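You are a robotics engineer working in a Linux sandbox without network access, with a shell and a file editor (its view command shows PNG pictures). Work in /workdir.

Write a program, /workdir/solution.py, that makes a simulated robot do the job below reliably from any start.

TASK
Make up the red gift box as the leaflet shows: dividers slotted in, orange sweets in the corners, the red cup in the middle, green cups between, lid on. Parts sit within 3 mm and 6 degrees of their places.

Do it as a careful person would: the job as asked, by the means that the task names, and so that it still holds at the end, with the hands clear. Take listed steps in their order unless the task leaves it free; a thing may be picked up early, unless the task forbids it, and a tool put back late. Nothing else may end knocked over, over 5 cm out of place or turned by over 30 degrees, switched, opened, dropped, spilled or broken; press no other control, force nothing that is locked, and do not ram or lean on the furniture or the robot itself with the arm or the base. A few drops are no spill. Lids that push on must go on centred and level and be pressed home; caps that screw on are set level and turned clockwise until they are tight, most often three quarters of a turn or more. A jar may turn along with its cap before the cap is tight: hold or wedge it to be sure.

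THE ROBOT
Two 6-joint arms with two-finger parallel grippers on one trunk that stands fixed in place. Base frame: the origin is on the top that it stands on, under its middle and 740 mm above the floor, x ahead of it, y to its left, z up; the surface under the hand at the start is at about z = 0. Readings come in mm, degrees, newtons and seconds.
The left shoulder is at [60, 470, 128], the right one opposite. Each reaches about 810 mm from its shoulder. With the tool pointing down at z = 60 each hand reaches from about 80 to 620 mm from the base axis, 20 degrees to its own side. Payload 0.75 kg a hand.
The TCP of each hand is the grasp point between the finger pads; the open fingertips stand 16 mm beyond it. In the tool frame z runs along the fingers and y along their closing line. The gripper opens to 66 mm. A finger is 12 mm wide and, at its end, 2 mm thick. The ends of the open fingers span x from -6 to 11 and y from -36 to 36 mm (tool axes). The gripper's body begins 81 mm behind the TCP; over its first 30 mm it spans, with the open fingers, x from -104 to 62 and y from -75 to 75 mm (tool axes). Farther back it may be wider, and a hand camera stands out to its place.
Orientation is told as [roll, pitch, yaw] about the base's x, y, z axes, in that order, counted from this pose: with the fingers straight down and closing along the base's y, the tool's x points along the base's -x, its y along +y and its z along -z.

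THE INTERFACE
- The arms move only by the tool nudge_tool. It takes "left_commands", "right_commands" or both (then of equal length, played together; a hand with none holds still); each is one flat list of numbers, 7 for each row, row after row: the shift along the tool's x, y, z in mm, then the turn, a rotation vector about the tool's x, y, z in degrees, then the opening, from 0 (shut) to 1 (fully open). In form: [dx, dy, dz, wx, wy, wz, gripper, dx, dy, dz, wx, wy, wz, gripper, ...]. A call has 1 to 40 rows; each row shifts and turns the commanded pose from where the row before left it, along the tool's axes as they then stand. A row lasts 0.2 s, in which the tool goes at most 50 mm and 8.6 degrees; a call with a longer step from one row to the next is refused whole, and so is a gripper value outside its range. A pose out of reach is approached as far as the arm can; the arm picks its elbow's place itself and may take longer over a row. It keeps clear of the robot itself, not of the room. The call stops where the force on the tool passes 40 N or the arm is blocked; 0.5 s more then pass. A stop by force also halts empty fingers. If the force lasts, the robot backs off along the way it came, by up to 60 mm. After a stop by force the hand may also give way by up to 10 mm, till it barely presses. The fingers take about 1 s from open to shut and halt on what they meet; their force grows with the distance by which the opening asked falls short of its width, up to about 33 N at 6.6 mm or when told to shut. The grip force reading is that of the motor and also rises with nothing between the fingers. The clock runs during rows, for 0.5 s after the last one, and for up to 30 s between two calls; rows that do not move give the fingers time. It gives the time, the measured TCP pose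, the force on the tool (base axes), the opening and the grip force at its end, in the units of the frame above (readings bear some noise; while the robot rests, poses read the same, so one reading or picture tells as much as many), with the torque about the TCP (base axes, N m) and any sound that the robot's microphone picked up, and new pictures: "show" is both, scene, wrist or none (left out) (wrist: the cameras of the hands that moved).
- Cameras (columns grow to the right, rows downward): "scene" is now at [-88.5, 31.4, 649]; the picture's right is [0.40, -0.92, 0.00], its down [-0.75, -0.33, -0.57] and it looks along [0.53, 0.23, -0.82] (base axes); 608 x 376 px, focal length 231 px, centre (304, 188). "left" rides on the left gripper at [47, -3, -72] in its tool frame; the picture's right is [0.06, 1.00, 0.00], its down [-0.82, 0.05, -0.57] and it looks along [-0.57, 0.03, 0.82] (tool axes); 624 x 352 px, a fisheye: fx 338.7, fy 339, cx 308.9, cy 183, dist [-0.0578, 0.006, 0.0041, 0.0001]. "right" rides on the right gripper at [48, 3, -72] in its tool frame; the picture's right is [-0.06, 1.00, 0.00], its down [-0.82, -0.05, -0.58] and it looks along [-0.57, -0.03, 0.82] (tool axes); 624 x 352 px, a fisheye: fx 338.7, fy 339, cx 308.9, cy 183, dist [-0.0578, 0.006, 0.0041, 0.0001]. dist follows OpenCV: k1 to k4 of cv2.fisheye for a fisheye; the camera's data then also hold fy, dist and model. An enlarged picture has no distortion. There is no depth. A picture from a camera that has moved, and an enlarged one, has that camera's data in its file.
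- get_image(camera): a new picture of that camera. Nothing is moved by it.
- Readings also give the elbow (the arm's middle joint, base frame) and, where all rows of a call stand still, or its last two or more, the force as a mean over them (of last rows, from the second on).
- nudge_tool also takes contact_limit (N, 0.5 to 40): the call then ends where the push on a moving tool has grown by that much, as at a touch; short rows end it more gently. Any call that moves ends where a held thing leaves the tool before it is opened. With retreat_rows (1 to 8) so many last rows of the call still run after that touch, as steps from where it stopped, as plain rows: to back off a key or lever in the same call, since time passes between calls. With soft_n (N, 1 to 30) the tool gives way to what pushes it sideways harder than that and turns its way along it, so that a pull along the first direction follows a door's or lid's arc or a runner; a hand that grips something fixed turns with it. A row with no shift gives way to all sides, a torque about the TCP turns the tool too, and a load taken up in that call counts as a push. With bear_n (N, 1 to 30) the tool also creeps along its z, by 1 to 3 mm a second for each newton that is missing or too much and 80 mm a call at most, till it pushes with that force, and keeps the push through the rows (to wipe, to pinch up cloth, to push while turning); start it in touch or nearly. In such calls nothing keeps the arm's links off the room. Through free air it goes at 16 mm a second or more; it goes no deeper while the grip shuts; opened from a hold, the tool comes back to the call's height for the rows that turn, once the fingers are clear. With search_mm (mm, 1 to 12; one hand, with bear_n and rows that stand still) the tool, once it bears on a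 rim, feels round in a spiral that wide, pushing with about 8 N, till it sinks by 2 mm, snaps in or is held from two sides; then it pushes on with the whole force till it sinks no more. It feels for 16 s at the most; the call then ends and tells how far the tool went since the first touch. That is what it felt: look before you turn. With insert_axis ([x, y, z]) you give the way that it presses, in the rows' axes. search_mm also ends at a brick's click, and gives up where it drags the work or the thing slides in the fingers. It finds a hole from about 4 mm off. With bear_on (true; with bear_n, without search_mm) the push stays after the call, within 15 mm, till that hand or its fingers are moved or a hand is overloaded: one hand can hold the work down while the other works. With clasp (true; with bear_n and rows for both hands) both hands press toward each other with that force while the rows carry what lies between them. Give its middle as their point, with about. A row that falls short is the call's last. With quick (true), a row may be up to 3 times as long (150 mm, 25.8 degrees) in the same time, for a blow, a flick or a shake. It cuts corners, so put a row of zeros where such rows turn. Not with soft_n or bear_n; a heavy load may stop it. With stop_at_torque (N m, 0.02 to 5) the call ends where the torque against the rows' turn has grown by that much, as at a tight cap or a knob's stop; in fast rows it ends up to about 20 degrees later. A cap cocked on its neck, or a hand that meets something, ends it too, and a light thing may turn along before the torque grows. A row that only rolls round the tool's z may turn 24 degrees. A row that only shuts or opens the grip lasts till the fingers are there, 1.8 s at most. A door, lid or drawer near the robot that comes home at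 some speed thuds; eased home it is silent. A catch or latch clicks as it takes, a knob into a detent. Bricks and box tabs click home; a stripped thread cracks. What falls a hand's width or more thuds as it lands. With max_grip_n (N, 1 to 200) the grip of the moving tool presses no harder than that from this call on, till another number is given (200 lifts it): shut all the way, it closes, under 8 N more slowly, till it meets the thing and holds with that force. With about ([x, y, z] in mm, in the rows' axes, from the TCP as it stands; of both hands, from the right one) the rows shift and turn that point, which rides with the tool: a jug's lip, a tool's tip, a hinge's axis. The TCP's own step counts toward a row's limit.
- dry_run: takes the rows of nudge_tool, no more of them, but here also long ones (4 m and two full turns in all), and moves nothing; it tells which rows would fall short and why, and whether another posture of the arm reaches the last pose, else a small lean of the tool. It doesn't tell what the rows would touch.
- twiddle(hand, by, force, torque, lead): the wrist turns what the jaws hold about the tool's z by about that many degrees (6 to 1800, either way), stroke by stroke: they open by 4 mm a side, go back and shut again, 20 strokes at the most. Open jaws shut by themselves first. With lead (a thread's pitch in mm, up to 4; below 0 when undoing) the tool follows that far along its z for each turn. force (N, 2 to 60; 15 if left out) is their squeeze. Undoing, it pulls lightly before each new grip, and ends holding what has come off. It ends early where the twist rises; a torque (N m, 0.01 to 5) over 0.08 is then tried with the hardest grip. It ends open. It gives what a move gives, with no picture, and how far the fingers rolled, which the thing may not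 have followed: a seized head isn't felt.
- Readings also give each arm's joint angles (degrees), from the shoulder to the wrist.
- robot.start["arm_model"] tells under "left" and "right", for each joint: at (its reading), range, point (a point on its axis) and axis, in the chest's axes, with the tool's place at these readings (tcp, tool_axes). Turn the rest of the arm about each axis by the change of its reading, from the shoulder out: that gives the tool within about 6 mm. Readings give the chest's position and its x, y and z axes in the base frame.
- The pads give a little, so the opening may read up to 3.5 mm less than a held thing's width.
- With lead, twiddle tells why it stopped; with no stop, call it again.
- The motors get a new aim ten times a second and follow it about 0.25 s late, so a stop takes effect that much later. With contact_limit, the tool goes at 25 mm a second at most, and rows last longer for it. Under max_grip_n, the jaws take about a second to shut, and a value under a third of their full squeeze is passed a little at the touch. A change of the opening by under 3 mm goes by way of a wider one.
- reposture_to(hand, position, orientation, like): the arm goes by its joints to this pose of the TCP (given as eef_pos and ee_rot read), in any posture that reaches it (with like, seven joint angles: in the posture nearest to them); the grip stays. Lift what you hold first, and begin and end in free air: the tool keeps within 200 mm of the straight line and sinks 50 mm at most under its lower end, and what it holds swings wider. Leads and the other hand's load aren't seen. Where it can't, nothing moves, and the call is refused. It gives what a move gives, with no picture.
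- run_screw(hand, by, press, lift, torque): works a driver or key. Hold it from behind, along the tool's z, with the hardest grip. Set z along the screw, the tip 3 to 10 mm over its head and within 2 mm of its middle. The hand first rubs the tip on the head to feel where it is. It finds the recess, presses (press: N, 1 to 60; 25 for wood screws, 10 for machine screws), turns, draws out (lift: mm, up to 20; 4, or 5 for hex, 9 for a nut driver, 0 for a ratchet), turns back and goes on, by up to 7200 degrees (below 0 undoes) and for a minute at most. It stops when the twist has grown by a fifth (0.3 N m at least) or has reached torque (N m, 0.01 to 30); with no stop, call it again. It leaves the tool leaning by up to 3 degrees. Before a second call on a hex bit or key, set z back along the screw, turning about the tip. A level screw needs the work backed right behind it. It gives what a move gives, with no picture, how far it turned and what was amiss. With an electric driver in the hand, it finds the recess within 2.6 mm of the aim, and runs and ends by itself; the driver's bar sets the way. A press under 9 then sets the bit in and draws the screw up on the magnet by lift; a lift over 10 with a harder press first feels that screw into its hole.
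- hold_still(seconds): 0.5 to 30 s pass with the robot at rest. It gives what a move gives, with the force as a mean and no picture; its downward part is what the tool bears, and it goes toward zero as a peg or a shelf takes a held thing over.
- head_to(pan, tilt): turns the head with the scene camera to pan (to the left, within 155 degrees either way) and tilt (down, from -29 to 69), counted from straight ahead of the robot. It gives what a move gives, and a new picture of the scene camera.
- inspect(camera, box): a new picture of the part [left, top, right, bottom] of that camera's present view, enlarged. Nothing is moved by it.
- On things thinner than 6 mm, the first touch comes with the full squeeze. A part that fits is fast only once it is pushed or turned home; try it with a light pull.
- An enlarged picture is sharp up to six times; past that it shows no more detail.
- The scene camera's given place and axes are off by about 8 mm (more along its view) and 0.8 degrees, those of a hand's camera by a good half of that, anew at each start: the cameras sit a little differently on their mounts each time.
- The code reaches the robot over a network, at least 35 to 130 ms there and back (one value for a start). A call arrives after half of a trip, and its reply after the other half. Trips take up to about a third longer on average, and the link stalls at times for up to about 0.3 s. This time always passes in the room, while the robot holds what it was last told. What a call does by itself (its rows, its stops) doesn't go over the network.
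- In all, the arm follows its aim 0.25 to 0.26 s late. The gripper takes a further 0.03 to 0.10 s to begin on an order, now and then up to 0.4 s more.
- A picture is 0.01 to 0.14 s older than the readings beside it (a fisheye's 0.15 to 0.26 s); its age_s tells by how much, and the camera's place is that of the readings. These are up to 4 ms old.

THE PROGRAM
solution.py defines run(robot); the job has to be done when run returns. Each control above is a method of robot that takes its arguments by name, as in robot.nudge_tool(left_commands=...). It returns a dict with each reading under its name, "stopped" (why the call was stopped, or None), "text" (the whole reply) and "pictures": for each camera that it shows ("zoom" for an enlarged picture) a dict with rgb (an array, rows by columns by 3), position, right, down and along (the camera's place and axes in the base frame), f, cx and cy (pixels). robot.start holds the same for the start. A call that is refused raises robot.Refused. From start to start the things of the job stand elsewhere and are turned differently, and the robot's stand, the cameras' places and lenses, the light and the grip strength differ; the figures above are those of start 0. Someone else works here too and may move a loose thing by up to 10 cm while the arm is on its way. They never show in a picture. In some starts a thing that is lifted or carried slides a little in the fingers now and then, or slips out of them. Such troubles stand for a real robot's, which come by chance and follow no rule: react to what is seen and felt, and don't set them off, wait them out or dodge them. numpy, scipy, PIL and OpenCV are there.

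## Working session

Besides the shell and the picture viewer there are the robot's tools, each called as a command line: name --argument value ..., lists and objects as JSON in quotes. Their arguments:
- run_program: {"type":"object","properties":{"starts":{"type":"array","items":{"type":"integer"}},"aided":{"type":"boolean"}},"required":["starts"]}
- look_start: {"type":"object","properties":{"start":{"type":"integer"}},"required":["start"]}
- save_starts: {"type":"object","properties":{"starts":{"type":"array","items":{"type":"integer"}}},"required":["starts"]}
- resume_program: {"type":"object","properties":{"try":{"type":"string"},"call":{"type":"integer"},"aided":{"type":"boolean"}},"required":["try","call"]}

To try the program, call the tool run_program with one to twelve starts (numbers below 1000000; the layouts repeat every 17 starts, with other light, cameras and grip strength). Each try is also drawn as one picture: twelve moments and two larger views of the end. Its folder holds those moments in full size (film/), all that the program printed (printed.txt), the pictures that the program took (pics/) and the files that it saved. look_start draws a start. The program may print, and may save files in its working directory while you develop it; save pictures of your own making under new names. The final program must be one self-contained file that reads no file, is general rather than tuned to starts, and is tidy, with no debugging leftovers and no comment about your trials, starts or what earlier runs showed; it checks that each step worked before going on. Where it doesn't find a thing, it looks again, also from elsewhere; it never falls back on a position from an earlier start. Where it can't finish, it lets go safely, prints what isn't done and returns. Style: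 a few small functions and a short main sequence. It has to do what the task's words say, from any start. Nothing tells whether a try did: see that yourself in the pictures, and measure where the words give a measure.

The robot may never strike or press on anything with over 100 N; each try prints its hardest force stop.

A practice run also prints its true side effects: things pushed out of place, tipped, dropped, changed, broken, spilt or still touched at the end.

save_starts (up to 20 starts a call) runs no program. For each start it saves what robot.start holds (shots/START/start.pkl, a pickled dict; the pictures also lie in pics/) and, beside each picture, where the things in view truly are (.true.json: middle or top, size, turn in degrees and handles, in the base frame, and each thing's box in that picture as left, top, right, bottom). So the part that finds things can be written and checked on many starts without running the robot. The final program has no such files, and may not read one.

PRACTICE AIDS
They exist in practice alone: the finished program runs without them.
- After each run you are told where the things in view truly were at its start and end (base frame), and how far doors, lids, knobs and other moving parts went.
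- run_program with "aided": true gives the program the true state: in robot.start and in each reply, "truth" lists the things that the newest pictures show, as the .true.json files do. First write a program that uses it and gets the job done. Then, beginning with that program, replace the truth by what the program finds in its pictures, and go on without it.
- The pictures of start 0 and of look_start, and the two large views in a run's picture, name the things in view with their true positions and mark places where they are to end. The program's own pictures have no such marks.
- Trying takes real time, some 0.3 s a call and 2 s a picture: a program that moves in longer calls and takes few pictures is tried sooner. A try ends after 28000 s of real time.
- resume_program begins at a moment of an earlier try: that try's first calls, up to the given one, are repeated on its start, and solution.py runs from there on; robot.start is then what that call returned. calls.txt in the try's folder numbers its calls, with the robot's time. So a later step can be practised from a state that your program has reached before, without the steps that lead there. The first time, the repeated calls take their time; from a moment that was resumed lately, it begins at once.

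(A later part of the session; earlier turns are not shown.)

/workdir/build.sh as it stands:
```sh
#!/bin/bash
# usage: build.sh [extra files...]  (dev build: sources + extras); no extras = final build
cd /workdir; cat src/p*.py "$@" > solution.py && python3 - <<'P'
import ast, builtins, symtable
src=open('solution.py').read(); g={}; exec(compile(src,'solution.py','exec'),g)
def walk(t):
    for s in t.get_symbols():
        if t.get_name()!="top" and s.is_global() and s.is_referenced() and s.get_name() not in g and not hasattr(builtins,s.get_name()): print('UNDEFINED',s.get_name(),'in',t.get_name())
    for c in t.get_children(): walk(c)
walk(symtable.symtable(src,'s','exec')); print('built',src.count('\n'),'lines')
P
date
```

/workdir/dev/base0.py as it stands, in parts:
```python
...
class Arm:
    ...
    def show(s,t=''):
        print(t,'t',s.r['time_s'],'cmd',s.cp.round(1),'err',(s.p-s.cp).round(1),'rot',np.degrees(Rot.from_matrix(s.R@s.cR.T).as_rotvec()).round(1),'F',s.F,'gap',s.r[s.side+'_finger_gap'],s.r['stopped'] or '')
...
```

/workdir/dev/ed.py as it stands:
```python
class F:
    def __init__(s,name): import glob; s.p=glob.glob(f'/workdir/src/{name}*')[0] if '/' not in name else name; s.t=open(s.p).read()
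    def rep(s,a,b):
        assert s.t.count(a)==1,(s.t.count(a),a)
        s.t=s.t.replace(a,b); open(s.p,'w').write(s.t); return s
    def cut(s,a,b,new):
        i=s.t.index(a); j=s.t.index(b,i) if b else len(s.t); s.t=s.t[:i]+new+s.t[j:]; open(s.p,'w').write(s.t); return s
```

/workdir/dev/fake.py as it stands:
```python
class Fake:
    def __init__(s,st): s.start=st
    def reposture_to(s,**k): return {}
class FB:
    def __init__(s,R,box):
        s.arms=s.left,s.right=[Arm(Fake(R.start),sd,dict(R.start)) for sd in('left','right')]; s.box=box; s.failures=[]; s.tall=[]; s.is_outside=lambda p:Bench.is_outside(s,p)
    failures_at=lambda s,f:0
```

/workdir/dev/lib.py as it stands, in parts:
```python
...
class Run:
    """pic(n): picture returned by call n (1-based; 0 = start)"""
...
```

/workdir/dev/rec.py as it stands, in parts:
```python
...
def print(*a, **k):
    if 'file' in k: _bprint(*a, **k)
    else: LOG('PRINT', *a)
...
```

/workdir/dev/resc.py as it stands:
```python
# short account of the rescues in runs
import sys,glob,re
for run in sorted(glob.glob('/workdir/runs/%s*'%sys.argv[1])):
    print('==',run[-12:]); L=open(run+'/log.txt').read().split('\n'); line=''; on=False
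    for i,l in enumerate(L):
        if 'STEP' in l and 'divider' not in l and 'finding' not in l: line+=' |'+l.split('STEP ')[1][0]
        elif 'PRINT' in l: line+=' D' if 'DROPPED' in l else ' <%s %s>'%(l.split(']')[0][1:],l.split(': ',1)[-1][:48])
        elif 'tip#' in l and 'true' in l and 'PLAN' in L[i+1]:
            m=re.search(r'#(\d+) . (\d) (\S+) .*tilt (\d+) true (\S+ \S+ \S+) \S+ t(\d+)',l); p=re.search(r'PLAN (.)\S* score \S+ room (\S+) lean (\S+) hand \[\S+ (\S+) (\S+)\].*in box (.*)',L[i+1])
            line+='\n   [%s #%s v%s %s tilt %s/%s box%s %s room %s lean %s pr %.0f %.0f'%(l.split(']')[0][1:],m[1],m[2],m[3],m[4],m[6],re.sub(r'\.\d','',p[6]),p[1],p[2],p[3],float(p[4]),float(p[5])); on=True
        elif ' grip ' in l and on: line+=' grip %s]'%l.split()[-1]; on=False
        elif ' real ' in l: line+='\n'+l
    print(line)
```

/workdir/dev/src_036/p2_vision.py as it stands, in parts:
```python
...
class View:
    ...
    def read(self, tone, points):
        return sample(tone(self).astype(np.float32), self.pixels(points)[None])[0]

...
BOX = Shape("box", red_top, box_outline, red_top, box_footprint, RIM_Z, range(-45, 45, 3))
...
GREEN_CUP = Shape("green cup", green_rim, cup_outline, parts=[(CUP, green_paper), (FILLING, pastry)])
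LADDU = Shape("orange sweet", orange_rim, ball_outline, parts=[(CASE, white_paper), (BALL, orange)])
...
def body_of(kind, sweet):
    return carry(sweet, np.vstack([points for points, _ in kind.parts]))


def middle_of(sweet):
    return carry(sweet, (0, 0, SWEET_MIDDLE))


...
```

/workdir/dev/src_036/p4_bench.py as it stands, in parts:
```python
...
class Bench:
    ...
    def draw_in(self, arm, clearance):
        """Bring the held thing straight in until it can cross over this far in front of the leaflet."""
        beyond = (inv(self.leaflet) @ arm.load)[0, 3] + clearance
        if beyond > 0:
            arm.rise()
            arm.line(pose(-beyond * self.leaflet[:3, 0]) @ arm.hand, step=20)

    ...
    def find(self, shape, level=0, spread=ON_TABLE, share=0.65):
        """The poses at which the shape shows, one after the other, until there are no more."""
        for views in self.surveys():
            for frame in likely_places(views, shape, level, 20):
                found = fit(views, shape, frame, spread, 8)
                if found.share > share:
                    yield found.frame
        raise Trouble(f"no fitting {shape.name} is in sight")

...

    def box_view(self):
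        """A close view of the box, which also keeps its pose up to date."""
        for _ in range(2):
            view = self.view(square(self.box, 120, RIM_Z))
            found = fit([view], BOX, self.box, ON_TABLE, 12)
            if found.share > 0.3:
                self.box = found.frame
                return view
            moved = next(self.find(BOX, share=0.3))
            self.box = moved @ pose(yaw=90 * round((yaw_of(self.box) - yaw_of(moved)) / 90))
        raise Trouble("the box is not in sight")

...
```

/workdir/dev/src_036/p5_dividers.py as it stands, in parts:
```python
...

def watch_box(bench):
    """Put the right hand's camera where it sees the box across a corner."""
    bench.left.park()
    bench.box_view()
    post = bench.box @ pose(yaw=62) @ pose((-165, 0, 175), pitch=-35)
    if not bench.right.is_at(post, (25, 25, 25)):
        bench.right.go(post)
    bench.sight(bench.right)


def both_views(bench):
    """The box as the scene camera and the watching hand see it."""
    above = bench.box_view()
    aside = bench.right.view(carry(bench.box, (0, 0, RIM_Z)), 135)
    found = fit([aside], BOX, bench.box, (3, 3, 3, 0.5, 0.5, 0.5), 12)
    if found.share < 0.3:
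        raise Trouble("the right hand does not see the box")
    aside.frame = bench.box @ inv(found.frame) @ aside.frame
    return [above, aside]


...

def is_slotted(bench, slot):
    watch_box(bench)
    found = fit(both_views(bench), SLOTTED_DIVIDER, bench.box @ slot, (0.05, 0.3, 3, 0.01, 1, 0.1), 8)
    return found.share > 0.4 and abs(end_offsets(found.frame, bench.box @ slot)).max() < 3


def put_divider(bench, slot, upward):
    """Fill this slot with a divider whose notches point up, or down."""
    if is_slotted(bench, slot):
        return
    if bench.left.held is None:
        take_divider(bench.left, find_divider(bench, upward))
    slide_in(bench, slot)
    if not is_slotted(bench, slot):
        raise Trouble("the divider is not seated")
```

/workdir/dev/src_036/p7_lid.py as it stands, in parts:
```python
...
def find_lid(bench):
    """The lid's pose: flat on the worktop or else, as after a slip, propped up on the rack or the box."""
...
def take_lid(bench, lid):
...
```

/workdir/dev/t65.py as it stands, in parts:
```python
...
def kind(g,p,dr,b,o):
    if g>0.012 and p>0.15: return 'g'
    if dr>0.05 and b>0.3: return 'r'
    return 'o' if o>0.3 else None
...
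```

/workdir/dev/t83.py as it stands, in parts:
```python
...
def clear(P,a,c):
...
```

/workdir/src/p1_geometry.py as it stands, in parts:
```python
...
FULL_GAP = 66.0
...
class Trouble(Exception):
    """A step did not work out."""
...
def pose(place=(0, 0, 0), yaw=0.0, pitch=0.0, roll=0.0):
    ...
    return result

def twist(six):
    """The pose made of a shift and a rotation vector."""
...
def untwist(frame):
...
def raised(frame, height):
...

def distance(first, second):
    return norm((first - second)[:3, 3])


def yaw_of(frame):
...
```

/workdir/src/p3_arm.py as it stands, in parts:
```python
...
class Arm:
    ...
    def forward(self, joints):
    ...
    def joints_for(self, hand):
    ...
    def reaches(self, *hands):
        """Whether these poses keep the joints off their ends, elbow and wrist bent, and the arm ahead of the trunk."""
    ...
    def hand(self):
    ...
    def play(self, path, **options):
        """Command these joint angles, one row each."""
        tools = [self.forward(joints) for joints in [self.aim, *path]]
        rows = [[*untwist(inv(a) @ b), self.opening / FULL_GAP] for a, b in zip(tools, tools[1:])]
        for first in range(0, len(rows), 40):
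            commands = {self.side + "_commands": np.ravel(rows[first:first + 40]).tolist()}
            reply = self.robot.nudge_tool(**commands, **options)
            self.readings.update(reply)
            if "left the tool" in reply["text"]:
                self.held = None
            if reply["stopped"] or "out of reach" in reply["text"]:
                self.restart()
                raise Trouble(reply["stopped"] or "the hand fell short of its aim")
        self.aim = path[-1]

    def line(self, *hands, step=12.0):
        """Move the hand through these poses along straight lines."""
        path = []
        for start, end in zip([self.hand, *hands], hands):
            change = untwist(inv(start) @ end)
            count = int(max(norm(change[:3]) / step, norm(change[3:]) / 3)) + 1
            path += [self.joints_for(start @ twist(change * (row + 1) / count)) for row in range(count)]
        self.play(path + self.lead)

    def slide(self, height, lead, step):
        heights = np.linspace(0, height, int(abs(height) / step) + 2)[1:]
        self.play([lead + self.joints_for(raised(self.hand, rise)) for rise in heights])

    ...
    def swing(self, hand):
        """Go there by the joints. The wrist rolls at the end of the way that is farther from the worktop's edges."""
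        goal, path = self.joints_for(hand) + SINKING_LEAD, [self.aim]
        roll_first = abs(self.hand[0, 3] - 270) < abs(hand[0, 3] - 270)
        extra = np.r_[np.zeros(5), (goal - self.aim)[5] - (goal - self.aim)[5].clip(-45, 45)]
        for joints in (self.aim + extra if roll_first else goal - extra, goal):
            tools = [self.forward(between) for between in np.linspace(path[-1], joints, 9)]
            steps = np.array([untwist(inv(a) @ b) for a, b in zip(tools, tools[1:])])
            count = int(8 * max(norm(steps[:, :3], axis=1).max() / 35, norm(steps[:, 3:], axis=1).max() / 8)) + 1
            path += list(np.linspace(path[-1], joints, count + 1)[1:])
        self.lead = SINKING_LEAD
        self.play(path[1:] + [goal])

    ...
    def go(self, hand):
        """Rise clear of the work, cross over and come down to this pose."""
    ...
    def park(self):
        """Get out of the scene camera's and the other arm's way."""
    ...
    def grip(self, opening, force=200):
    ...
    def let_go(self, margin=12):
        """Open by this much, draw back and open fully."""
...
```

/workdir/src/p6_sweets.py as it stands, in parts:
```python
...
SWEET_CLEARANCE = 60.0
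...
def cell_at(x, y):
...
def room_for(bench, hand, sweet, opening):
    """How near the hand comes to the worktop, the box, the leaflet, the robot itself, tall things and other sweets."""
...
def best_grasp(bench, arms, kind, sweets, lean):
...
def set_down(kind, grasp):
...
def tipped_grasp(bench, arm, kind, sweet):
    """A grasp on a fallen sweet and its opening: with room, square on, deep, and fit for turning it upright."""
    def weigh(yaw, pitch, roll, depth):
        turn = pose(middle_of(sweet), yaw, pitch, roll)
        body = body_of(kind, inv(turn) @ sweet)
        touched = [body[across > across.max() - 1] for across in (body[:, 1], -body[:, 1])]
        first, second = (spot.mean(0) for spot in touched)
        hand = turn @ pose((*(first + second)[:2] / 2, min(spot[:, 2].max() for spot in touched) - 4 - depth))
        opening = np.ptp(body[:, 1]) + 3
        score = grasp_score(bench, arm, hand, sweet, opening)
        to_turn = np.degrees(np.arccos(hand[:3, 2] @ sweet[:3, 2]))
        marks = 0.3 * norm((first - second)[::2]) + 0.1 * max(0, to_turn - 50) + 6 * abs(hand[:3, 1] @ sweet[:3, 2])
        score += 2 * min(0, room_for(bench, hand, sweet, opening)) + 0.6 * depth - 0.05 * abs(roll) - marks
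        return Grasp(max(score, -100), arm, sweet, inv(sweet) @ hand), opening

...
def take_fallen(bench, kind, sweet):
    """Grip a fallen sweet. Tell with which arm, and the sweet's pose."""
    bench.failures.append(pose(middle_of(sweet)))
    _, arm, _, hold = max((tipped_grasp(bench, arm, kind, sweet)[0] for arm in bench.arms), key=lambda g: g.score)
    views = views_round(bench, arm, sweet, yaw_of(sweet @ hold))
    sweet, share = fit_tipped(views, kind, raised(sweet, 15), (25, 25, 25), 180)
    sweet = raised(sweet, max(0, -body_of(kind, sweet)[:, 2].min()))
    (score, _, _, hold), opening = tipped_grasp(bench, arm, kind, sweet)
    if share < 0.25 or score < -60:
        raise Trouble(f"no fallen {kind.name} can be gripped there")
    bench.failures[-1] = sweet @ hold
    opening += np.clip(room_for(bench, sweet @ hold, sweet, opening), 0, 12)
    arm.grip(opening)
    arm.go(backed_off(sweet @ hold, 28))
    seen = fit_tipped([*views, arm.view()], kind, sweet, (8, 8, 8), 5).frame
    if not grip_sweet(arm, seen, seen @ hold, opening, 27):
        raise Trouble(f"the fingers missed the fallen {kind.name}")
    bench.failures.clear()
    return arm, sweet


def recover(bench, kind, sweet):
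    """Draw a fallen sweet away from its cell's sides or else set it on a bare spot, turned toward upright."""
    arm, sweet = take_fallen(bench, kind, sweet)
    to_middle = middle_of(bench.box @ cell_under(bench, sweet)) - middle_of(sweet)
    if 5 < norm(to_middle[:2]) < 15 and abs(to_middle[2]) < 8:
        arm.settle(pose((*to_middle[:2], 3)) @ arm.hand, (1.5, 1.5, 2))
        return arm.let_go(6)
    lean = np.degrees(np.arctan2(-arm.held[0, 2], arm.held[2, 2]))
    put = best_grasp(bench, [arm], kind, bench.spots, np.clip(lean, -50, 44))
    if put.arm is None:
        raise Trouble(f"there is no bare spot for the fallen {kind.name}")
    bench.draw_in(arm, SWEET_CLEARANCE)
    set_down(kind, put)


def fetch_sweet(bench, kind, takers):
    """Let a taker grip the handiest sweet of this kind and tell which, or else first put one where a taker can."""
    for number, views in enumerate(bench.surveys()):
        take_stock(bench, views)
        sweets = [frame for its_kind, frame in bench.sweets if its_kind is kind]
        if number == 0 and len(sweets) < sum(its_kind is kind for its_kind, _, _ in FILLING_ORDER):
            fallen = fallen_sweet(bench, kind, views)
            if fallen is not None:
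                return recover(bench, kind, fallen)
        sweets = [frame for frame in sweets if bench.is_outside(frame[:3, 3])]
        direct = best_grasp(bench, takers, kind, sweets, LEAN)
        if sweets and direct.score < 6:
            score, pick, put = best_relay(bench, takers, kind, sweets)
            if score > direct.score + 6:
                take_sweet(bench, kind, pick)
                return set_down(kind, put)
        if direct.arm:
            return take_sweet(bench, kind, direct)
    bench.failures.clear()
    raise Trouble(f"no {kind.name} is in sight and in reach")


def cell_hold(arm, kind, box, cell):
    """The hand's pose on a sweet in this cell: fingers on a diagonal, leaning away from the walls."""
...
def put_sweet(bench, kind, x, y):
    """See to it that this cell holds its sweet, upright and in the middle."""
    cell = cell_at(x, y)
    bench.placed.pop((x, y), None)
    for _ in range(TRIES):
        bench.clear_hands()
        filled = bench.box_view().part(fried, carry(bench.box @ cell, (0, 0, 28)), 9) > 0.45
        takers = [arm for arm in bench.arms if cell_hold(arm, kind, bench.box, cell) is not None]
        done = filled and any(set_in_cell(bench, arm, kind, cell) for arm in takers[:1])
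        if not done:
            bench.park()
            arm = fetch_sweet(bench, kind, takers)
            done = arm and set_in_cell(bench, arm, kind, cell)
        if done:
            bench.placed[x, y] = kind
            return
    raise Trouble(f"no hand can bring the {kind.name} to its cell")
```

```bash
cd /workdir && python - <<'E'
exec(open('dev/ed.py').read())
F('p1').rep('''def distance(first, second):''','''def between(start, end, shift, turn):
    """Poses from after the start up to the end, at most this shift and this turn apart."""
    change = untwist(inv(start) @ end)
    count = int(max(norm(change[:3]) / shift, norm(change[3:]) / turn)) + 1
    return [start @ twist(change * (part + 1) / count) for part in range(count)]


def distance(first, second):''')
F('p3').rep('''        """Command these joint angles, one row each."""
        tools = [self.forward(joints) for joints in [self.aim, *path]]
''','''        """Command these joint angles, as far as the joints go, in one row each where a row is long enough."""
        path, tools = np.clip(path, self.limits[0] + 1, self.limits[1] - 1), [self.forward(self.aim)]
        for joints in path:
            tools += between(tools[-1], self.forward(joints), 49, 8.5)
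''').cut('''        path = []
        for start, end in zip([self.hand, *hands], hands):''','''    def slide(''','''        legs = [between(start, end, step, 3) for start, end in zip([self.hand, *hands], hands)]
        self.play([self.joints_for(hand) + self.lead for leg in legs for hand in leg])

''').rep('''            tools = [self.forward(between) for between in np.linspace(path[-1], joints, 9)]''','''            tools = [self.forward(angles) for angles in np.linspace(path[-1], joints, 9)]''')
F('p4').rep('''    def box_view(self):
        """A close view of the box, which also keeps its pose up to date."""''','''    def box_view(self, share=0.7):
        """A close view of the box, in which this share of its rim has to show. It keeps the box's pose up to date."""''').rep('''            if found.share > 0.3:
                self.box = found.frame''','''            if found.share > share:
                self.box = found.frame''').rep('self.find(BOX, share=0.3)','self.find(BOX, share=share)')
F('p5').rep('''    bench.left.park()
    bench.box_view()
''','''    bench.box_view()
''').rep('above = bench.box_view()','above = bench.box_view(0.3)').rep('''def is_slotted(bench, slot):
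''','''def is_slotted(bench, slot):
    bench.left.park()
''')
F('p7').rep('''    watch_box(bench)
    if bench.left.held is None:
        take_lid(bench, find_lid(bench))
''','''    if bench.left.held is None:
        take_lid(bench, find_lid(bench))
    watch_box(bench)
''')
F('p6').rep('''        touched = [body[across > across.max() - 1] for across in (body[:, 1], -body[:, 1])]
''','''        endwise = abs(turn[:3, 1] @ sweet[:3, 2])
        give = 7 if endwise > 0.97 and kind is not LADDU else 1
        touched = [body[across > across.max() - give] for across in (body[:, 1], -body[:, 1])]
''').rep('''        marks = 0.3 * norm((first - second)[::2]) + 0.1 * max(0, to_turn - 50) + 6 * abs(hand[:3, 1] @ sweet[:3, 2])
''','''        marks = 0.3 * norm((first - second)[::2]) + 0.1 * max(0, to_turn - 50) + 6 * endwise + 1.5 * max(0, -depth)
''').rep('opening, 27):','opening, 22):').rep('''    bench.failures.clear()
    return arm, sweet
''','''    return arm, sweet
''').cut('''        return arm.let_go(6)
''','''def fetch_sweet''','''        arm.let_go(6)
    else:
        lean = np.degrees(np.arctan2(-arm.held[0, 2], arm.held[2, 2]))
        put = best_grasp(bench, [arm], kind, bench.spots, np.clip(lean, -50, 44))
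        if put.arm is None:
            raise Trouble(f"there is no bare spot for the fallen {kind.name}")
        bench.draw_in(arm, SWEET_CLEARANCE)
        set_down(kind, put)
    bench.failures.clear()


''')
E
cat > dev/t94.py <<'E'
exec(open('/workdir/dev/lib.py').read()); exec(open('/workdir/dev/fake.py').read())
import time
R=Run('037_start373'); b=FB(R,pose((300,0,0))); b.sweets=[]; b.leaflet=pose((500,0,0))
rng=np.random.default_rng(1)
for i in range(14):
    cx,cy=(rng.choice([-1,1]),rng.choice([-1,1])) if i<9 else (0,rng.choice([-1,1])) if i<12 else (-3,-2)
    s=pose((0,0,25.5),rng.uniform(-180,180),83)@pose((0,0,-18)); B=body_of(GREEN_CUP,s)
    s=pose((*(np.array([cx,cy])*59+rng.uniform(-28-B[:,:2].min(0),28-B[:,:2].max(0))),0 if i<12 else -6))@s
    t=time.time(); out=[]
    for arm in b.arms:
        g,op=tipped_grasp(b,arm,GREEN_CUP,b.box@s); h=b.box@s@g.hold
        out.append('sc %.1f room %.1f end %.2f op %d pr %s midz %.0f'%(g.score,room_for(b,h,b.box@s,op),abs(g.hold[2,1]),op,Rotation.from_matrix(h[:3,:3]).as_euler('ZYX',degrees=True)[1:].round(),middle_of(inv(g.hold))[2]))
    print(middle_of(s).round(),round(yaw_of(s)),*out,'%.1fs'%(time.time()-t),sep=' | ')
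E
python dev/t94.py
```

```text
[-67.  65.  26.] | 162 | sc -6.4 room 1.5 end 0.99 op 38 pr [-16. -14.] midz -8 | sc -8.1 room 0.1 end 0.98 op 40 pr [-2. 17.] midz -8 | 5.9s
[-51. -61.  26.] | -28 | sc -4.8 room 2.6 end 0.98 op 40 pr [19. -8.] midz -6 | sc -3.9 room 2.5 end 0.98 op 40 pr [19. -8.] midz -6 | 7.1s
[61. 60. 26.] | -170 | sc -8.7 room -2.2 end 0.01 op 43 pr [22. -4.] midz -3 | sc -9.2 room -2.1 end 0.09 op 43 pr [-27.   7.] midz -5 | 6.5s
[ 57. -57.  26.] | 104 | sc -9.3 room -1.4 end 0.13 op 43 pr [-23.  -1.] midz -4 | sc -9.6 room -0.9 end 0.98 op 40 pr [-15.   5.] midz -2 | 6.7s
[ 58. -63.  26.] | -35 | sc -5.6 room 2.3 end 0.98 op 40 pr [-14.  11.] midz -7 | sc -5.6 room 3.8 end 1.00 op 36 pr [ 3. -3.] midz -10 | 5.3s
[-60.  65.  26.] | -79 | sc -8.2 room -2.2 end 0.09 op 43 pr [15. -6.] midz -1 | sc -8.8 room -1.8 end 0.10 op 43 pr [-24.   6.] midz -3 | 7.3s
[59. 57. 26.] | 81 | sc -6.8 room -0.1 end 1.00 op 36 pr [-26.   6.] midz -5 | sc -6.9 room -0.0 end 1.00 op 36 pr [-27.   7.] midz -5 | 6.6s
[ 57. -65.  26.] | 169 | sc -11.1 room -1.6 end 0.03 op 43 pr [ -8. -20.] midz -3 | sc -7.4 room -0.7 end 0.98 op 40 pr [-13.  -5.] midz -2 | 7.1s
[-57.  69.  26.] | 100 | sc -8.2 room 0.1 end 0.99 op 38 pr [-25.  16.] midz -8 | sc -8.2 room 0.0 end 0.99 op 38 pr [-24.  16.] midz -8 | 4.7s
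[  2. -66.  26.] | 10 | sc -3.1 room 1.9 end 0.98 op 40 pr [-10.  -3.] midz -2 | sc -3.3 room 1.8 end 0.98 op 40 pr [9. 2.] midz -2 | 7.2s
[  5. -55.  26.] | 51 | sc -2.1 room 3.5 end 0.98 op 40 pr [-17.   5.] midz -4 | sc -2.5 room 3.6 end 0.98 op 40 pr [17. -5.] midz -4 | 6.5s
[-1. 62. 26.] | 122 | sc -4.6 room 3.4 end 0.99 op 38 pr [-7.  4.] midz -7 | sc -3.6 room 3.8 end 0.98 op 40 pr [-6.  4.] midz -8 | 6.5s
[-182. -109.   20.] | 91 | sc 16.2 room 14.3 end 0.00 op 43 pr [-28.  -8.] midz 3 | sc 16.0 room 14.0 end 0.00 op 43 pr [31. 13.] midz 2 | 4.4s
[-173. -120.   20.] | 66 | sc 14.4 room 14.0 end 0.02 op 43 pr [22. -9.] midz 2 | sc 15.5 room 16.5 end 0.01 op 43 pr [21. -8.] midz 2 | 4.5s
```

```bash
cd /workdir && cat > dev/x_drop3.py <<'E'

_rng = np.random.default_rng(); _dropped = []; _sic = set_in_cell
def set_in_cell(bench, arm, kind, cell):
    """practice only: the first sweet for each cell is dropped on the edge of an empty corner cell"""
    if arm.held is None or len(bench.placed) in _dropped or len(bench.placed) > 6: return _sic(bench, arm, kind, cell)
    _dropped.append(len(bench.placed)); hold = cell_hold(arm, kind, bench.box, cell)
    for _ in range(50):
        x, y = _rng.choice([-1, 1], 2); off = _rng.permutation([_rng.uniform(17, 24), _rng.uniform(-5, 18)])
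        hand = raised(bench.box @ cell_at(x, y) @ pose((*(-off * (x, y)), 0)) @ hold, 80)
        if (x, y) not in bench.placed and arm.reaches(hand): break
    arm.go(hand); arm.held = None; arm.grip(FULL_GAP)
    raise Trouble('DROPPED')
E
./build.sh dev/rec.py dev/x_drop3.py; awk 'length>120' src/*.py
```

```text
built 1677 lines
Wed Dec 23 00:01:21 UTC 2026
```

run_program --starts '[375,378,381,384,387,390]' --aided true

```text
start 375: the program ran to its end; ended at 3393 s after 1780 calls; force stops 0; side effects: none; picture: runs/038_start375/film.png
truly, at the start (base frame, mm): red gift box middle [340.0, 14.0, 26.0], turned -88.0 degrees; gold divider middle [208.0, 241.0, 22.0], turned -89.0 degrees; gold divider middle [244.0, 242.0, 22.0], turned -89.0 degrees; gold divider middle [280.0, 243.0, 22.0], turned -89.0 degrees; gold divider middle [316.0, 244.0, 22.0], turned -89.0 degrees; orange laddu middle [184.0, -24.0, 19.0], turned 21.0 degrees; orange laddu middle [243.0, -169.0, 23.0], turned -22.0 degrees; orange laddu middle [241.0, -232.0, 23.0], turned 2.0 degrees; orange laddu middle [316.0, -152.0, 23.0], turned -129.0 degrees; cup of fried rings middle [134.0, -251.0, 16.0], turned 30.0 degrees; cup of fried rings middle [317.0, -298.0, 20.0], turned -35.0 degrees; cup of fried rings middle [517.0, -381.0, 16.0], turned 142.0 degrees; cup of fried rings middle [389.0, -225.0, 20.0], turned 59.0 degrees; cup of fried coils middle [390.0, -298.0, 20.0], turned 106.0 degrees; window lid middle [465.0, 238.0, 17.0], turned -92.0 degrees; square steel tray middle [316.0, -225.0, 6.0], turned -90.0 degrees
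truly, at the end (base frame, mm): red gift box middle [324.0, 28.0, 26.0], turned -94.0 degrees; gold divider middle [354.0, 25.0, 20.0], turned -94.0 degrees; gold divider middle [295.0, 30.0, 20.0], turned -94.0 degrees; gold divider middle [323.0, -1.0, 20.0], turned -4.0 degrees; gold divider middle [326.0, 57.0, 20.0], turned -4.0 degrees; orange laddu middle [388.0, 83.0, 25.0], turned -53.0 degrees; orange laddu middle [379.0, -35.0, 25.0], turned 52.0 degrees; orange laddu middle [270.0, 90.0, 25.0], turned -110.0 degrees; orange laddu middle [263.0, -26.0, 25.0], turned 14.0 degrees; cup of fried rings middle [383.0, 24.0, 22.0], turned -180.0 degrees; cup of fried rings middle [321.0, -32.0, 22.0], turned -36.0 degrees; cup of fried rings middle [267.0, 32.0, 22.0], turned 80.0 degrees; cup of fried rings middle [329.0, 86.0, 22.0], turned 3.0 degrees; cup of fried coils middle [325.0, 26.0, 22.0], turned 37.0 degrees; window lid middle [325.0, 28.0, 63.0], turned -94.0 degrees; brass barrel middle [335.0, -465.0, 57.0], turned -90.0 degrees

start 378: the program ran to its end; ended at 3934 s after 2020 calls; force stops 0; side effects: none; picture: runs/038_start378/film.png
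truly, at the start (base frame, mm): red gift box middle [305.0, 45.0, 26.0], turned -90.0 degrees; gold divider middle [132.0, 283.0, 22.0], turned -109.0 degrees; gold divider middle [166.0, 271.0, 22.0], turned -109.0 degrees; gold divider middle [200.0, 260.0, 22.0], turned -109.0 degrees; gold divider middle [234.0, 248.0, 22.0], turned -109.0 degrees; orange laddu middle [240.0, -114.0, 23.0], turned 90.0 degrees; orange laddu middle [240.0, -187.0, 23.0], turned 137.0 degrees; orange laddu middle [454.0, -348.0, 19.0], turned -1.0 degrees; orange laddu middle [140.0, 16.0, 19.0], turned -128.0 degrees; cup of fried rings middle [383.0, -247.0, 20.0], turned -53.0 degrees; cup of fried rings middle [159.0, -278.0, 16.0], turned 48.0 degrees; cup of fried rings middle [161.0, 131.0, 16.0], turned 169.0 degrees; cup of fried rings middle [277.0, -260.0, 20.0], turned -140.0 degrees; cup of fried coils middle [70.0, -56.0, 16.0], turned -175.0 degrees; window lid middle [511.0, 289.0, 17.0], turned -91.0 degrees; square steel tray middle [313.0, -187.0, 6.0], turned -90.0 degrees
truly, at the end (base frame, mm): red gift box middle [332.0, 53.0, 26.0], turned -92.0 degrees; gold divider middle [361.0, 52.0, 20.0], turned -92.0 degrees; gold divider middle [302.0, 54.0, 20.0], turned -92.0 degrees; gold divider middle [333.0, 82.0, 20.0], turned -2.0 degrees; gold divider middle [330.0, 24.0, 20.0], turned -2.0 degrees; orange laddu middle [387.0, -8.0, 25.0], turned 29.0 degrees; orange laddu middle [391.0, 110.0, 25.0], turned -69.0 degrees; orange laddu middle [270.0, -2.0, 25.0], turned 43.0 degrees; orange laddu middle [276.0, 115.0, 25.0], turned 159.0 degrees; cup of fried rings middle [329.0, -7.0, 22.0], turned 30.0 degrees; cup of fried rings middle [333.0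, 112.0, 22.0], turned -21.0 degrees; cup of fried rings middle [391.0, 50.0, 22.0], turned 63.0 degrees; cup of fried rings middle [272.0, 55.0, 22.0], turned -135.0 degrees; cup of fried coils middle [331.0, 52.0, 22.0], turned 57.0 degrees; window lid middle [332.0, 53.0, 63.0], turned -92.0 degrees; brass barrel middle [335.0, -415.0, 57.0], turned -90.0 degrees

start 381: the program ran to its end; ended at 3582 s after 1864 calls; force stops 1, the hardest at 44 N; side effects: none; picture: runs/038_start381/film.png
truly, at the start (base frame, mm): red gift box middle [290.0, 61.0, 26.0], turned -89.0 degrees; gold divider middle [133.0, 285.0, 22.0], turned -95.0 degrees; gold divider middle [169.0, 282.0, 22.0], turned -95.0 degrees; gold divider middle [204.0, 279.0, 22.0], turned -95.0 degrees; gold divider middle [240.0, 276.0, 22.0], turned -95.0 degrees; orange laddu middle [126.0, 18.0, 19.0], turned -27.0 degrees; orange laddu middle [51.0, -166.0, 19.0], turned 99.0 degrees; orange laddu middle [147.0, -50.0, 19.0], turned 98.0 degrees; orange laddu middle [437.0, -6.0, 19.0], turned -81.0 degrees; cup of fried rings middle [238.0, -194.0, 20.0], turned 40.0 degrees; cup of fried rings middle [359.0, -114.0, 20.0], turned -82.0 degrees; cup of fried rings middle [460.0, -321.0, 16.0], turned -83.0 degrees; cup of fried rings middle [153.0, -144.0, 16.0], turned 139.0 degrees; cup of fried coils middle [386.0, -260.0, 20.0], turned 106.0 degrees; window lid middle [471.0, 287.0, 17.0], turned -91.0 degrees; square steel tray middle [313.0, -187.0, 6.0], turned -90.0 degrees
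truly, at the end (base frame, mm): red gift box middle [296.0, 72.0, 26.0], turned -86.0 degrees; gold divider middle [325.0, 74.0, 20.0], turned -86.0 degrees; gold divider middle [266.0, 70.0, 20.0], turned -86.0 degrees; gold divider middle [294.0, 101.0, 20.0], turned 4.0 degrees; gold divider middle [297.0, 42.0, 20.0], turned 4.0 degrees; orange laddu middle [352.0, 134.0, 25.0], turned -99.0 degrees; orange laddu middle [241.0, 10.0, 25.0], turned 75.0 degrees; orange laddu middle [358.0, 16.0, 25.0], turned -94.0 degrees; orange laddu middle [235.0, 127.0, 25.0], turned -165.0 degrees; cup of fried rings middle [299.0, 14.0, 22.0], turned -131.0 degrees; cup of fried rings middle [293.0, 131.0, 22.0], turned 157.0 degrees; cup of fried rings middle [238.0, 68.0, 22.0], turned 30.0 degrees; cup of fried rings middle [354.0, 76.0, 22.0], turned -69.0 degrees; cup of fried coils middle [297.0, 71.0, 22.0], turned -135.0 degrees; window lid middle [297.0, 73.0, 63.0], turned -86.0 degrees; brass barrel middle [335.0, -415.0, 57.0], turned -90.0 degrees

start 384: the program ran to its end; ended at 3882 s after 2022 calls; force stops 1, the hardest at 42 N; side effects: none; picture: runs/038_start384/film.png
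truly, at the start (base frame, mm): red gift box middle [323.0, -10.0, 26.0], turned -87.0 degrees; gold divider middle [177.0, 231.0, 22.0], turned -82.0 degrees; gold divider middle [213.0, 235.0, 22.0], turned -82.0 degrees; gold divider middle [249.0, 240.0, 22.0], turned -82.0 degrees; gold divider middle [285.0, 245.0, 22.0], turned -82.0 degrees; orange laddu middle [240.0, -164.0, 23.0], turned 90.0 degrees; orange laddu middle [133.0, -74.0, 19.0], turned 94.0 degrees; orange laddu middle [70.0, -213.0, 19.0], turned 4.0 degrees; orange laddu middle [313.0, -164.0, 23.0], turned -129.0 degrees; cup of fried rings middle [249.0, -282.0, 20.0], turned -4.0 degrees; cup of fried rings middle [145.0, -284.0, 16.0], turned -170.0 degrees; cup of fried rings middle [386.0, -164.0, 20.0], turned 12.0 degrees; cup of fried rings middle [386.0, -237.0, 20.0], turned 59.0 degrees; cup of fried coils middle [435.0, -371.0, 16.0], turned -92.0 degrees; window lid middle [465.0, 225.0, 17.0], turned -90.0 degrees; divider rack middle [231.0, 238.0, 9.0], turned -82.0 degrees
truly, at the end (base frame, mm): red gift box middle [321.0, -8.0, 26.0], turned -87.0 degrees; gold divider middle [350.0, -6.0, 20.0], turned -87.0 degrees; gold divider middle [291.0, -9.0, 20.0], turned -87.0 degrees; gold divider middle [319.0, 22.0, 20.0], turned 3.0 degrees; gold divider middle [322.0, -37.0, 20.0], turned 3.0 degrees; orange laddu middle [382.0, -63.0, 25.0], turned 111.0 degrees; orange laddu middle [376.0, 54.0, 25.0], turned -108.0 degrees; orange laddu middle [263.0, -69.0, 25.0], turned 36.0 degrees; orange laddu middle [258.0, 49.0, 25.0], turned -9.0 degrees; cup of fried rings middle [323.0, -67.0, 22.0], turned 86.0 degrees; cup of fried rings middle [378.0, -4.0, 22.0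], turned -86.0 degrees; cup of fried rings middle [261.0, -11.0, 22.0], turned 73.0 degrees; cup of fried rings middle [316.0, 51.0, 22.0], turned 71.0 degrees; cup of fried coils middle [320.0, -8.0, 22.0], turned -4.0 degrees; window lid middle [320.0, -8.0, 63.0], turned -87.0 degrees; brass barrel middle [335.0, -465.0, 57.0], turned -90.0 degrees

start 387: the program ran to its end; ended at 2596 s after 1437 calls; force stops 0; side effects: none; picture: runs/038_start387/film.png
truly, at the start (base frame, mm): 
truly, at the end (base frame, mm): red gift box middle [332.0, 12.0, 26.0], turned -80.0 degrees; gold divider middle [360.0, 17.0, 20.0], turned -80.0 degrees; gold divider middle [302.0, 7.0, 20.0], turned -80.0 degrees; gold divider middle [326.0, 40.0, 20.0], turned 10.0 degrees; gold divider middle [337.0, -17.0, 20.0], turned 10.0 degrees; orange laddu middle [379.0, 81.0, 25.0], turned 52.0 degrees; orange laddu middle [400.0, -35.0, 25.0], turned 148.0 degrees; orange laddu middle [262.0, 60.0, 25.0], turned 74.0 degrees; orange laddu middle [284.0, -57.0, 25.0], turned 159.0 degrees; cup of fried rings middle [342.0, -46.0, 22.0], turned 141.0 degrees; cup of fried rings middle [274.0, 2.0, 22.0], turned 153.0 degrees; cup of fried rings middle [389.0, 22.0, 22.0], turned -26.0 degrees; cup of fried rings middle [320.0, 70.0, 22.0], turned -176.0 degrees; cup of fried coils middle [331.0, 13.0, 22.0], turned -97.0 degrees; window lid middle [332.0, 12.0, 63.0], turned -80.0 degrees; brass barrel middle [335.0, -465.0, 57.0], turned -90.0 degrees

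start 390: the program ran to its end; ended at 1257 s after 668 calls; force stops 0; side effects: none; picture: runs/038_start390/film.png
truly, at the start (base frame, mm): red gift box middle [255.0, -5.0, 26.0], turned -90.0 degrees; gold divider middle [67.0, 227.0, 22.0], turned -104.0 degrees; gold divider middle [101.0, 218.0, 22.0], turned -104.0 degrees; gold divider middle [136.0, 209.0, 22.0], turned -104.0 degrees; gold divider middle [171.0, 200.0, 22.0], turned -104.0 degrees; orange laddu middle [400.0, 13.0, 19.0], turned -174.0 degrees; orange laddu middle [67.0, -307.0, 19.0], turned 108.0 degrees; orange laddu middle [227.0, -172.0, 23.0], turned 161.0 degrees; orange laddu middle [80.0, -167.0, 19.0], turned -149.0 degrees; cup of fried rings middle [81.0, 66.0, 16.0], turned -153.0 degrees; cup of fried rings middle [263.0, -310.0, 20.0], turned -35.0 degrees; cup of fried rings middle [316.0, -151.0, 20.0], turned 72.0 degrees; cup of fried rings middle [300.0, -243.0, 20.0], turned 168.0 degrees; cup of fried coils middle [373.0, -411.0, 16.0], turned 105.0 degrees; window lid middle [436.0, 217.0, 17.0], turned -93.0 degrees; brass barrel middle [285.0, -465.0, 57.0], turned -90.0 degrees
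truly, at the end (base frame, mm): red gift box middle [254.0, -7.0, 26.0], turned -89.0 degrees; gold divider middle [283.0, -6.0, 20.0], turned -89.0 degrees; gold divider middle [224.0, -7.0, 20.0], turned -89.0 degrees; gold divider middle [254.0, 23.0, 20.0], turned 1.0 degrees; gold divider middle [128.0, -23.0, 2.0], turned 80.0 degrees; orange laddu middle [400.0, 13.0, 19.0], turned -174.0 degrees; orange laddu middle [67.0, -307.0, 19.0], turned 108.0 degrees; orange laddu middle [227.0, -172.0, 23.0], turned 161.0 degrees; orange laddu middle [80.0, -167.0, 19.0], turned -149.0 degrees; cup of fried rings middle [81.0, 66.0, 16.0], turned -153.0 degrees; cup of fried rings middle [263.0, -310.0, 20.0], turned -35.0 degrees; cup of fried rings middle [316.0, -151.0, 20.0], turned 72.0 degrees; cup of fried rings middle [300.0, -243.0, 20.0], turned 168.0 degrees; cup of fried coils middle [209.0, 140.0, 19.0], turned -87.0 degrees; window lid middle [436.0, 217.0, 17.0], turned -93.0 degrees; brass barrel middle [285.0, -465.0, 57.0], turned -90.0 degrees
```

```bash
cd /workdir; python dev/resc.py 038_start390 | cut -c1-260; python dev/t92.py | tr '|' '\n' | grep -E "==|038/" | tr '\n' '|'; echo; for s in 375 378 381 384 387; do echo "== $s"; grep -E "PRINT|REFUSED" runs/038_start$s/log.txt | grep -v DROPPED | cut -c1-120; done
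```

```text
== 038_start390
 |r D
   [295 #364 v4 0.49 tilt 91/83 box[-52 -40 21] r room 4.1 lean 129 pr -9 -7 grip 34.4]
   [330 #398 v3 0.80 tilt 74/83 box[-129 -86 21] r room -0.5 lean 47 pr -18 -12 grip 44.3]
   [367 #433 v4 0.72 tilt 84/82 box[-43 148 20] l room 14.0 lean 37 pr -46 2 grip 45.0] <378 there is no bare spot for the fallen red cup>
   [405 #468 v4 0.74 tilt 82/83 box[-43 152 19] l room 14.1 lean -73 pr 4 -5 grip 45.8] <414 there is no bare spot for the fallen red cup>
   [442 #503 v4 0.72 tilt 81/83 box[-42 151 19] l room 13.9 lean 71 pr -10 14 grip 39.8] <453 there is no bare spot for the fallen red cup>
   [476 #536 v2 0.61 tilt 75/83 box[-41 151 20] r room 17.4 lean -8 pr -19 -3 grip 32.5] <487 there is no bare spot for the fallen red cup>
   [517 #571 v4 0.51 tilt 93/83 box[-51 151 20] l room 14.1 lean 50 pr -43 -2 grip 35.6] <526 there is no bare spot for the fallen red cup>
   [553 #606 v4 0.50 tilt 86/83 box[-54 151 19] l room 14.9 lean -49 pr 37 1 grip 34.9] <563 there is no bare spot for the fallen red cup>
   [590 #641 v4 0.70 tilt 85/83 box[-43 148 19] l room 21.3 lean -34 pr 12 -4 grip 32.6] <598 there is no bare spot for the fallen red cup>
   [626 #676 v4 0.70 tilt 82/83 box[-43 149 21] l room 16.2 lean -37 pr 43 -0 grip 45.6] <636 there is no bare spot for the fallen red cup>
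   [664 #711 v4 0.16 tilt 17/83 box[-99 14 22] l room -13.4 lean 57 pr 39 -15 <664 no fallen red cup can be gripped there> |h <668 red cup, green cup, orange sweet, last check of >
[668] real 1611 cpu 428
== corner gr|z-15 t82 op38 g28 ok 038/378:418 | z-15 t82 op38 g33 ok 038/384:1148 | z-15 t82 op40 g37 ok 038/387:384 | z-15 t82 op38 g35 ok 038/378:575 | z-14 t82 op38 g34 ok 038/375:509 | z-14 t82 op38 g30 ok 038/375:440 | z-14 t83 op36 g32 slip 038/387:560 | z-12 t82 op40 g34 ok 038/378:698 | z-12 t82 op38 g34 ok 038/375:992 | z-12 t82 op38 g34 ok 038/387:941 | z-12 t83 op38 g33 ok 038/384:543 | z-12 t83 op37 g32 ok 038/378:766 | z-11 t83 op38 g33 ok 038/387:596 | z-11 t-1 op35 g32 ok 038/378:732 | z-11 t82 op38 g33 ok 038/387:526 | z-10 t82 op40 g33 ok 038/384:1182 | z-10 t82 op40 g33 ok 038/387:759 | z-9 t82 op38 g34 ok 038/378:900 | z-9 t84 op40 g34 ok 038/384:762 | z-9 t83 op40 g34 ok 038/375:668 | z-9 t82 op40 g34 ok 038/381:659 | z-8 t82 op36 g33 ok 038/375:475 | z-7 t82 op40 g35 ok 038/387:903 | z-7 t82 op40 g36 ok 038/384:1112 | z-7 t82 op38 g33 ok 038/375:822 | z-6 t82 op35 g32 ok 038/381:941 | z-6 t83 op36 g33 ok 038/378:933 | z-6 t82 op36 g32 ok 038/381:1060 | z-6 t82 op35 g33 ok 038/384:610 | z-6 t83 op36 g33 ok 038/375:702 | z-5 t82 op36 g32 ok 038/378:454 | z-5 t83 op36 g32 ok 038/381:693 | z-5 t82 op36 g33 ok 038/384:577 | z-4 t83 op37 g33 ok 038/384:797 | z2 t82 op48 g46 ok 038/375:638 | z-15 t83 op40 g34 ok 038/390:306 | z-14 t82 op40 g33 ok 038/384:416 | z-12 t83 op35 g31 ok 038/375:297 | z-2 t83 op40 g33 ok 038/381:335 | z-2 t82 op43 g40 ok 038/387:297 | z-0 t132 op48 g32 ok 038/381:301 | z1 t82 op43 g40 ok 038/384:339 |== corner o| z-4 t114 op42 g38 ok 038/375:1298 | z-3 t120 op42 g40 ok 038/378:1617 | z-3 t120 op42 g40 ok 038/384:1588 | z-3 t118 op42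 g37 ok 038/387:1066 | z-3 t121 op42 g41 ok 038/378:1581 | z-2 t121 op42 g39 ok 038/384:1551 | z-2 t120 op42 g39 ok 038/378:1342 | z-1 t109 op42 g39 ok 038/375:1246 | z-1 t110 op42 g39 ok 038/378:1212 | z-1 t112 op42 g39 ok 038/381:1364 | z-1 t117 op42 g38 ok 038/378:1545 | z-0 t110 op42 g40 ok 038/378:1053 | z-0 t121 op42 g38 ok 038/381:1314 | z0 t109 op42 g37 ok 038/378:1255 | z1 t117 op43 g39 ok 038/375:1120 | z1 t110 op42 g39 ok 038/375:1342 | z1 t109 op42 g39 ok 038/381:1406 | z2 t120 op42 g39 ok 038/378:1300 | z5 t79 op42 g40 slip 038/378:1503 |== edge gr|== edge o|== mid gr|== mid o|== top gr|== top o|
== 375
[641] PRINT green cup: the fingers missed the fallen green cup
== 378
[278] PRINT red cup: the red cup does not stand where it was seen
[971] PRINT green cup: stopped in row 12 (left hand): the held thing left the tool; the commanded pose is now the measur
[1174] PRINT orange sweet: stopped in row 9 (right hand): the held thing left the tool; the commanded pose is now the me
[1260] PRINT orange sweet: stopped in row 4 (left hand): the held thing left the tool; the commanded pose is now the mea
[1505] PRINT orange sweet: stopped in row 11 (left hand): the held thing left the tool; the commanded pose is now the me
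[1657] PRINT orange sweet: stopped in row 10 (right hand): the held thing left the tool; the commanded pose is now the m
[1818] PRINT orange sweet: stopped in row 12 (right hand): the held thing left the tool; the commanded pose is now the m
[1839] PRINT orange sweet: stopped in row 9 (right hand): the held thing left the tool; the commanded pose is now the me
== 381
[465] PRINT red cup: the fingers missed the fallen red cup
[501] PRINT red cup: stopped in row 4 (left hand): the force on the tool passed its limit at 44 N (the readings are from
[768] PRINT green cup: the fingers missed the fallen green cup
[793] PRINT green cup: the fingers missed the fallen green cup
[1099] PRINT green cup: the fingers missed the fallen green cup
[1324] PRINT orange sweet: stopped in row 4 (left hand): the held thing left the tool; the commanded pose is now the mea
== 384
[383] PRINT red cup: stopped in row 1 (right hand): the force on the tool passed its limit at 42 N (the readings are fro
[712] PRINT green cup: the green cup does not stand where it was seen
[837] PRINT green cup: the fingers missed the fallen green cup
[957] PRINT green cup: stopped in row 10 (right hand): the held thing left the tool; the commanded pose is now the measu
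[1221] PRINT green cup: the fingers missed the fallen green cup
[1319] PRINT green cup: the fingers missed the fallen green cup
[1352] PRINT green cup: the fingers missed the fallen green cup
[1421] PRINT green cup: the fingers missed the fallen green cup
[1823] PRINT orange sweet: stopped in row 3 (right hand): the held thing left the tool; the commanded pose is now the me
== 387
[564] PRINT green cup: stopped in row 3 (right hand): the held thing left the tool; the commanded pose is now the measur
[1388] PRINT lid: stopped in row 2 (left hand): the held thing left the tool; the commanded pose is now the measured one
```

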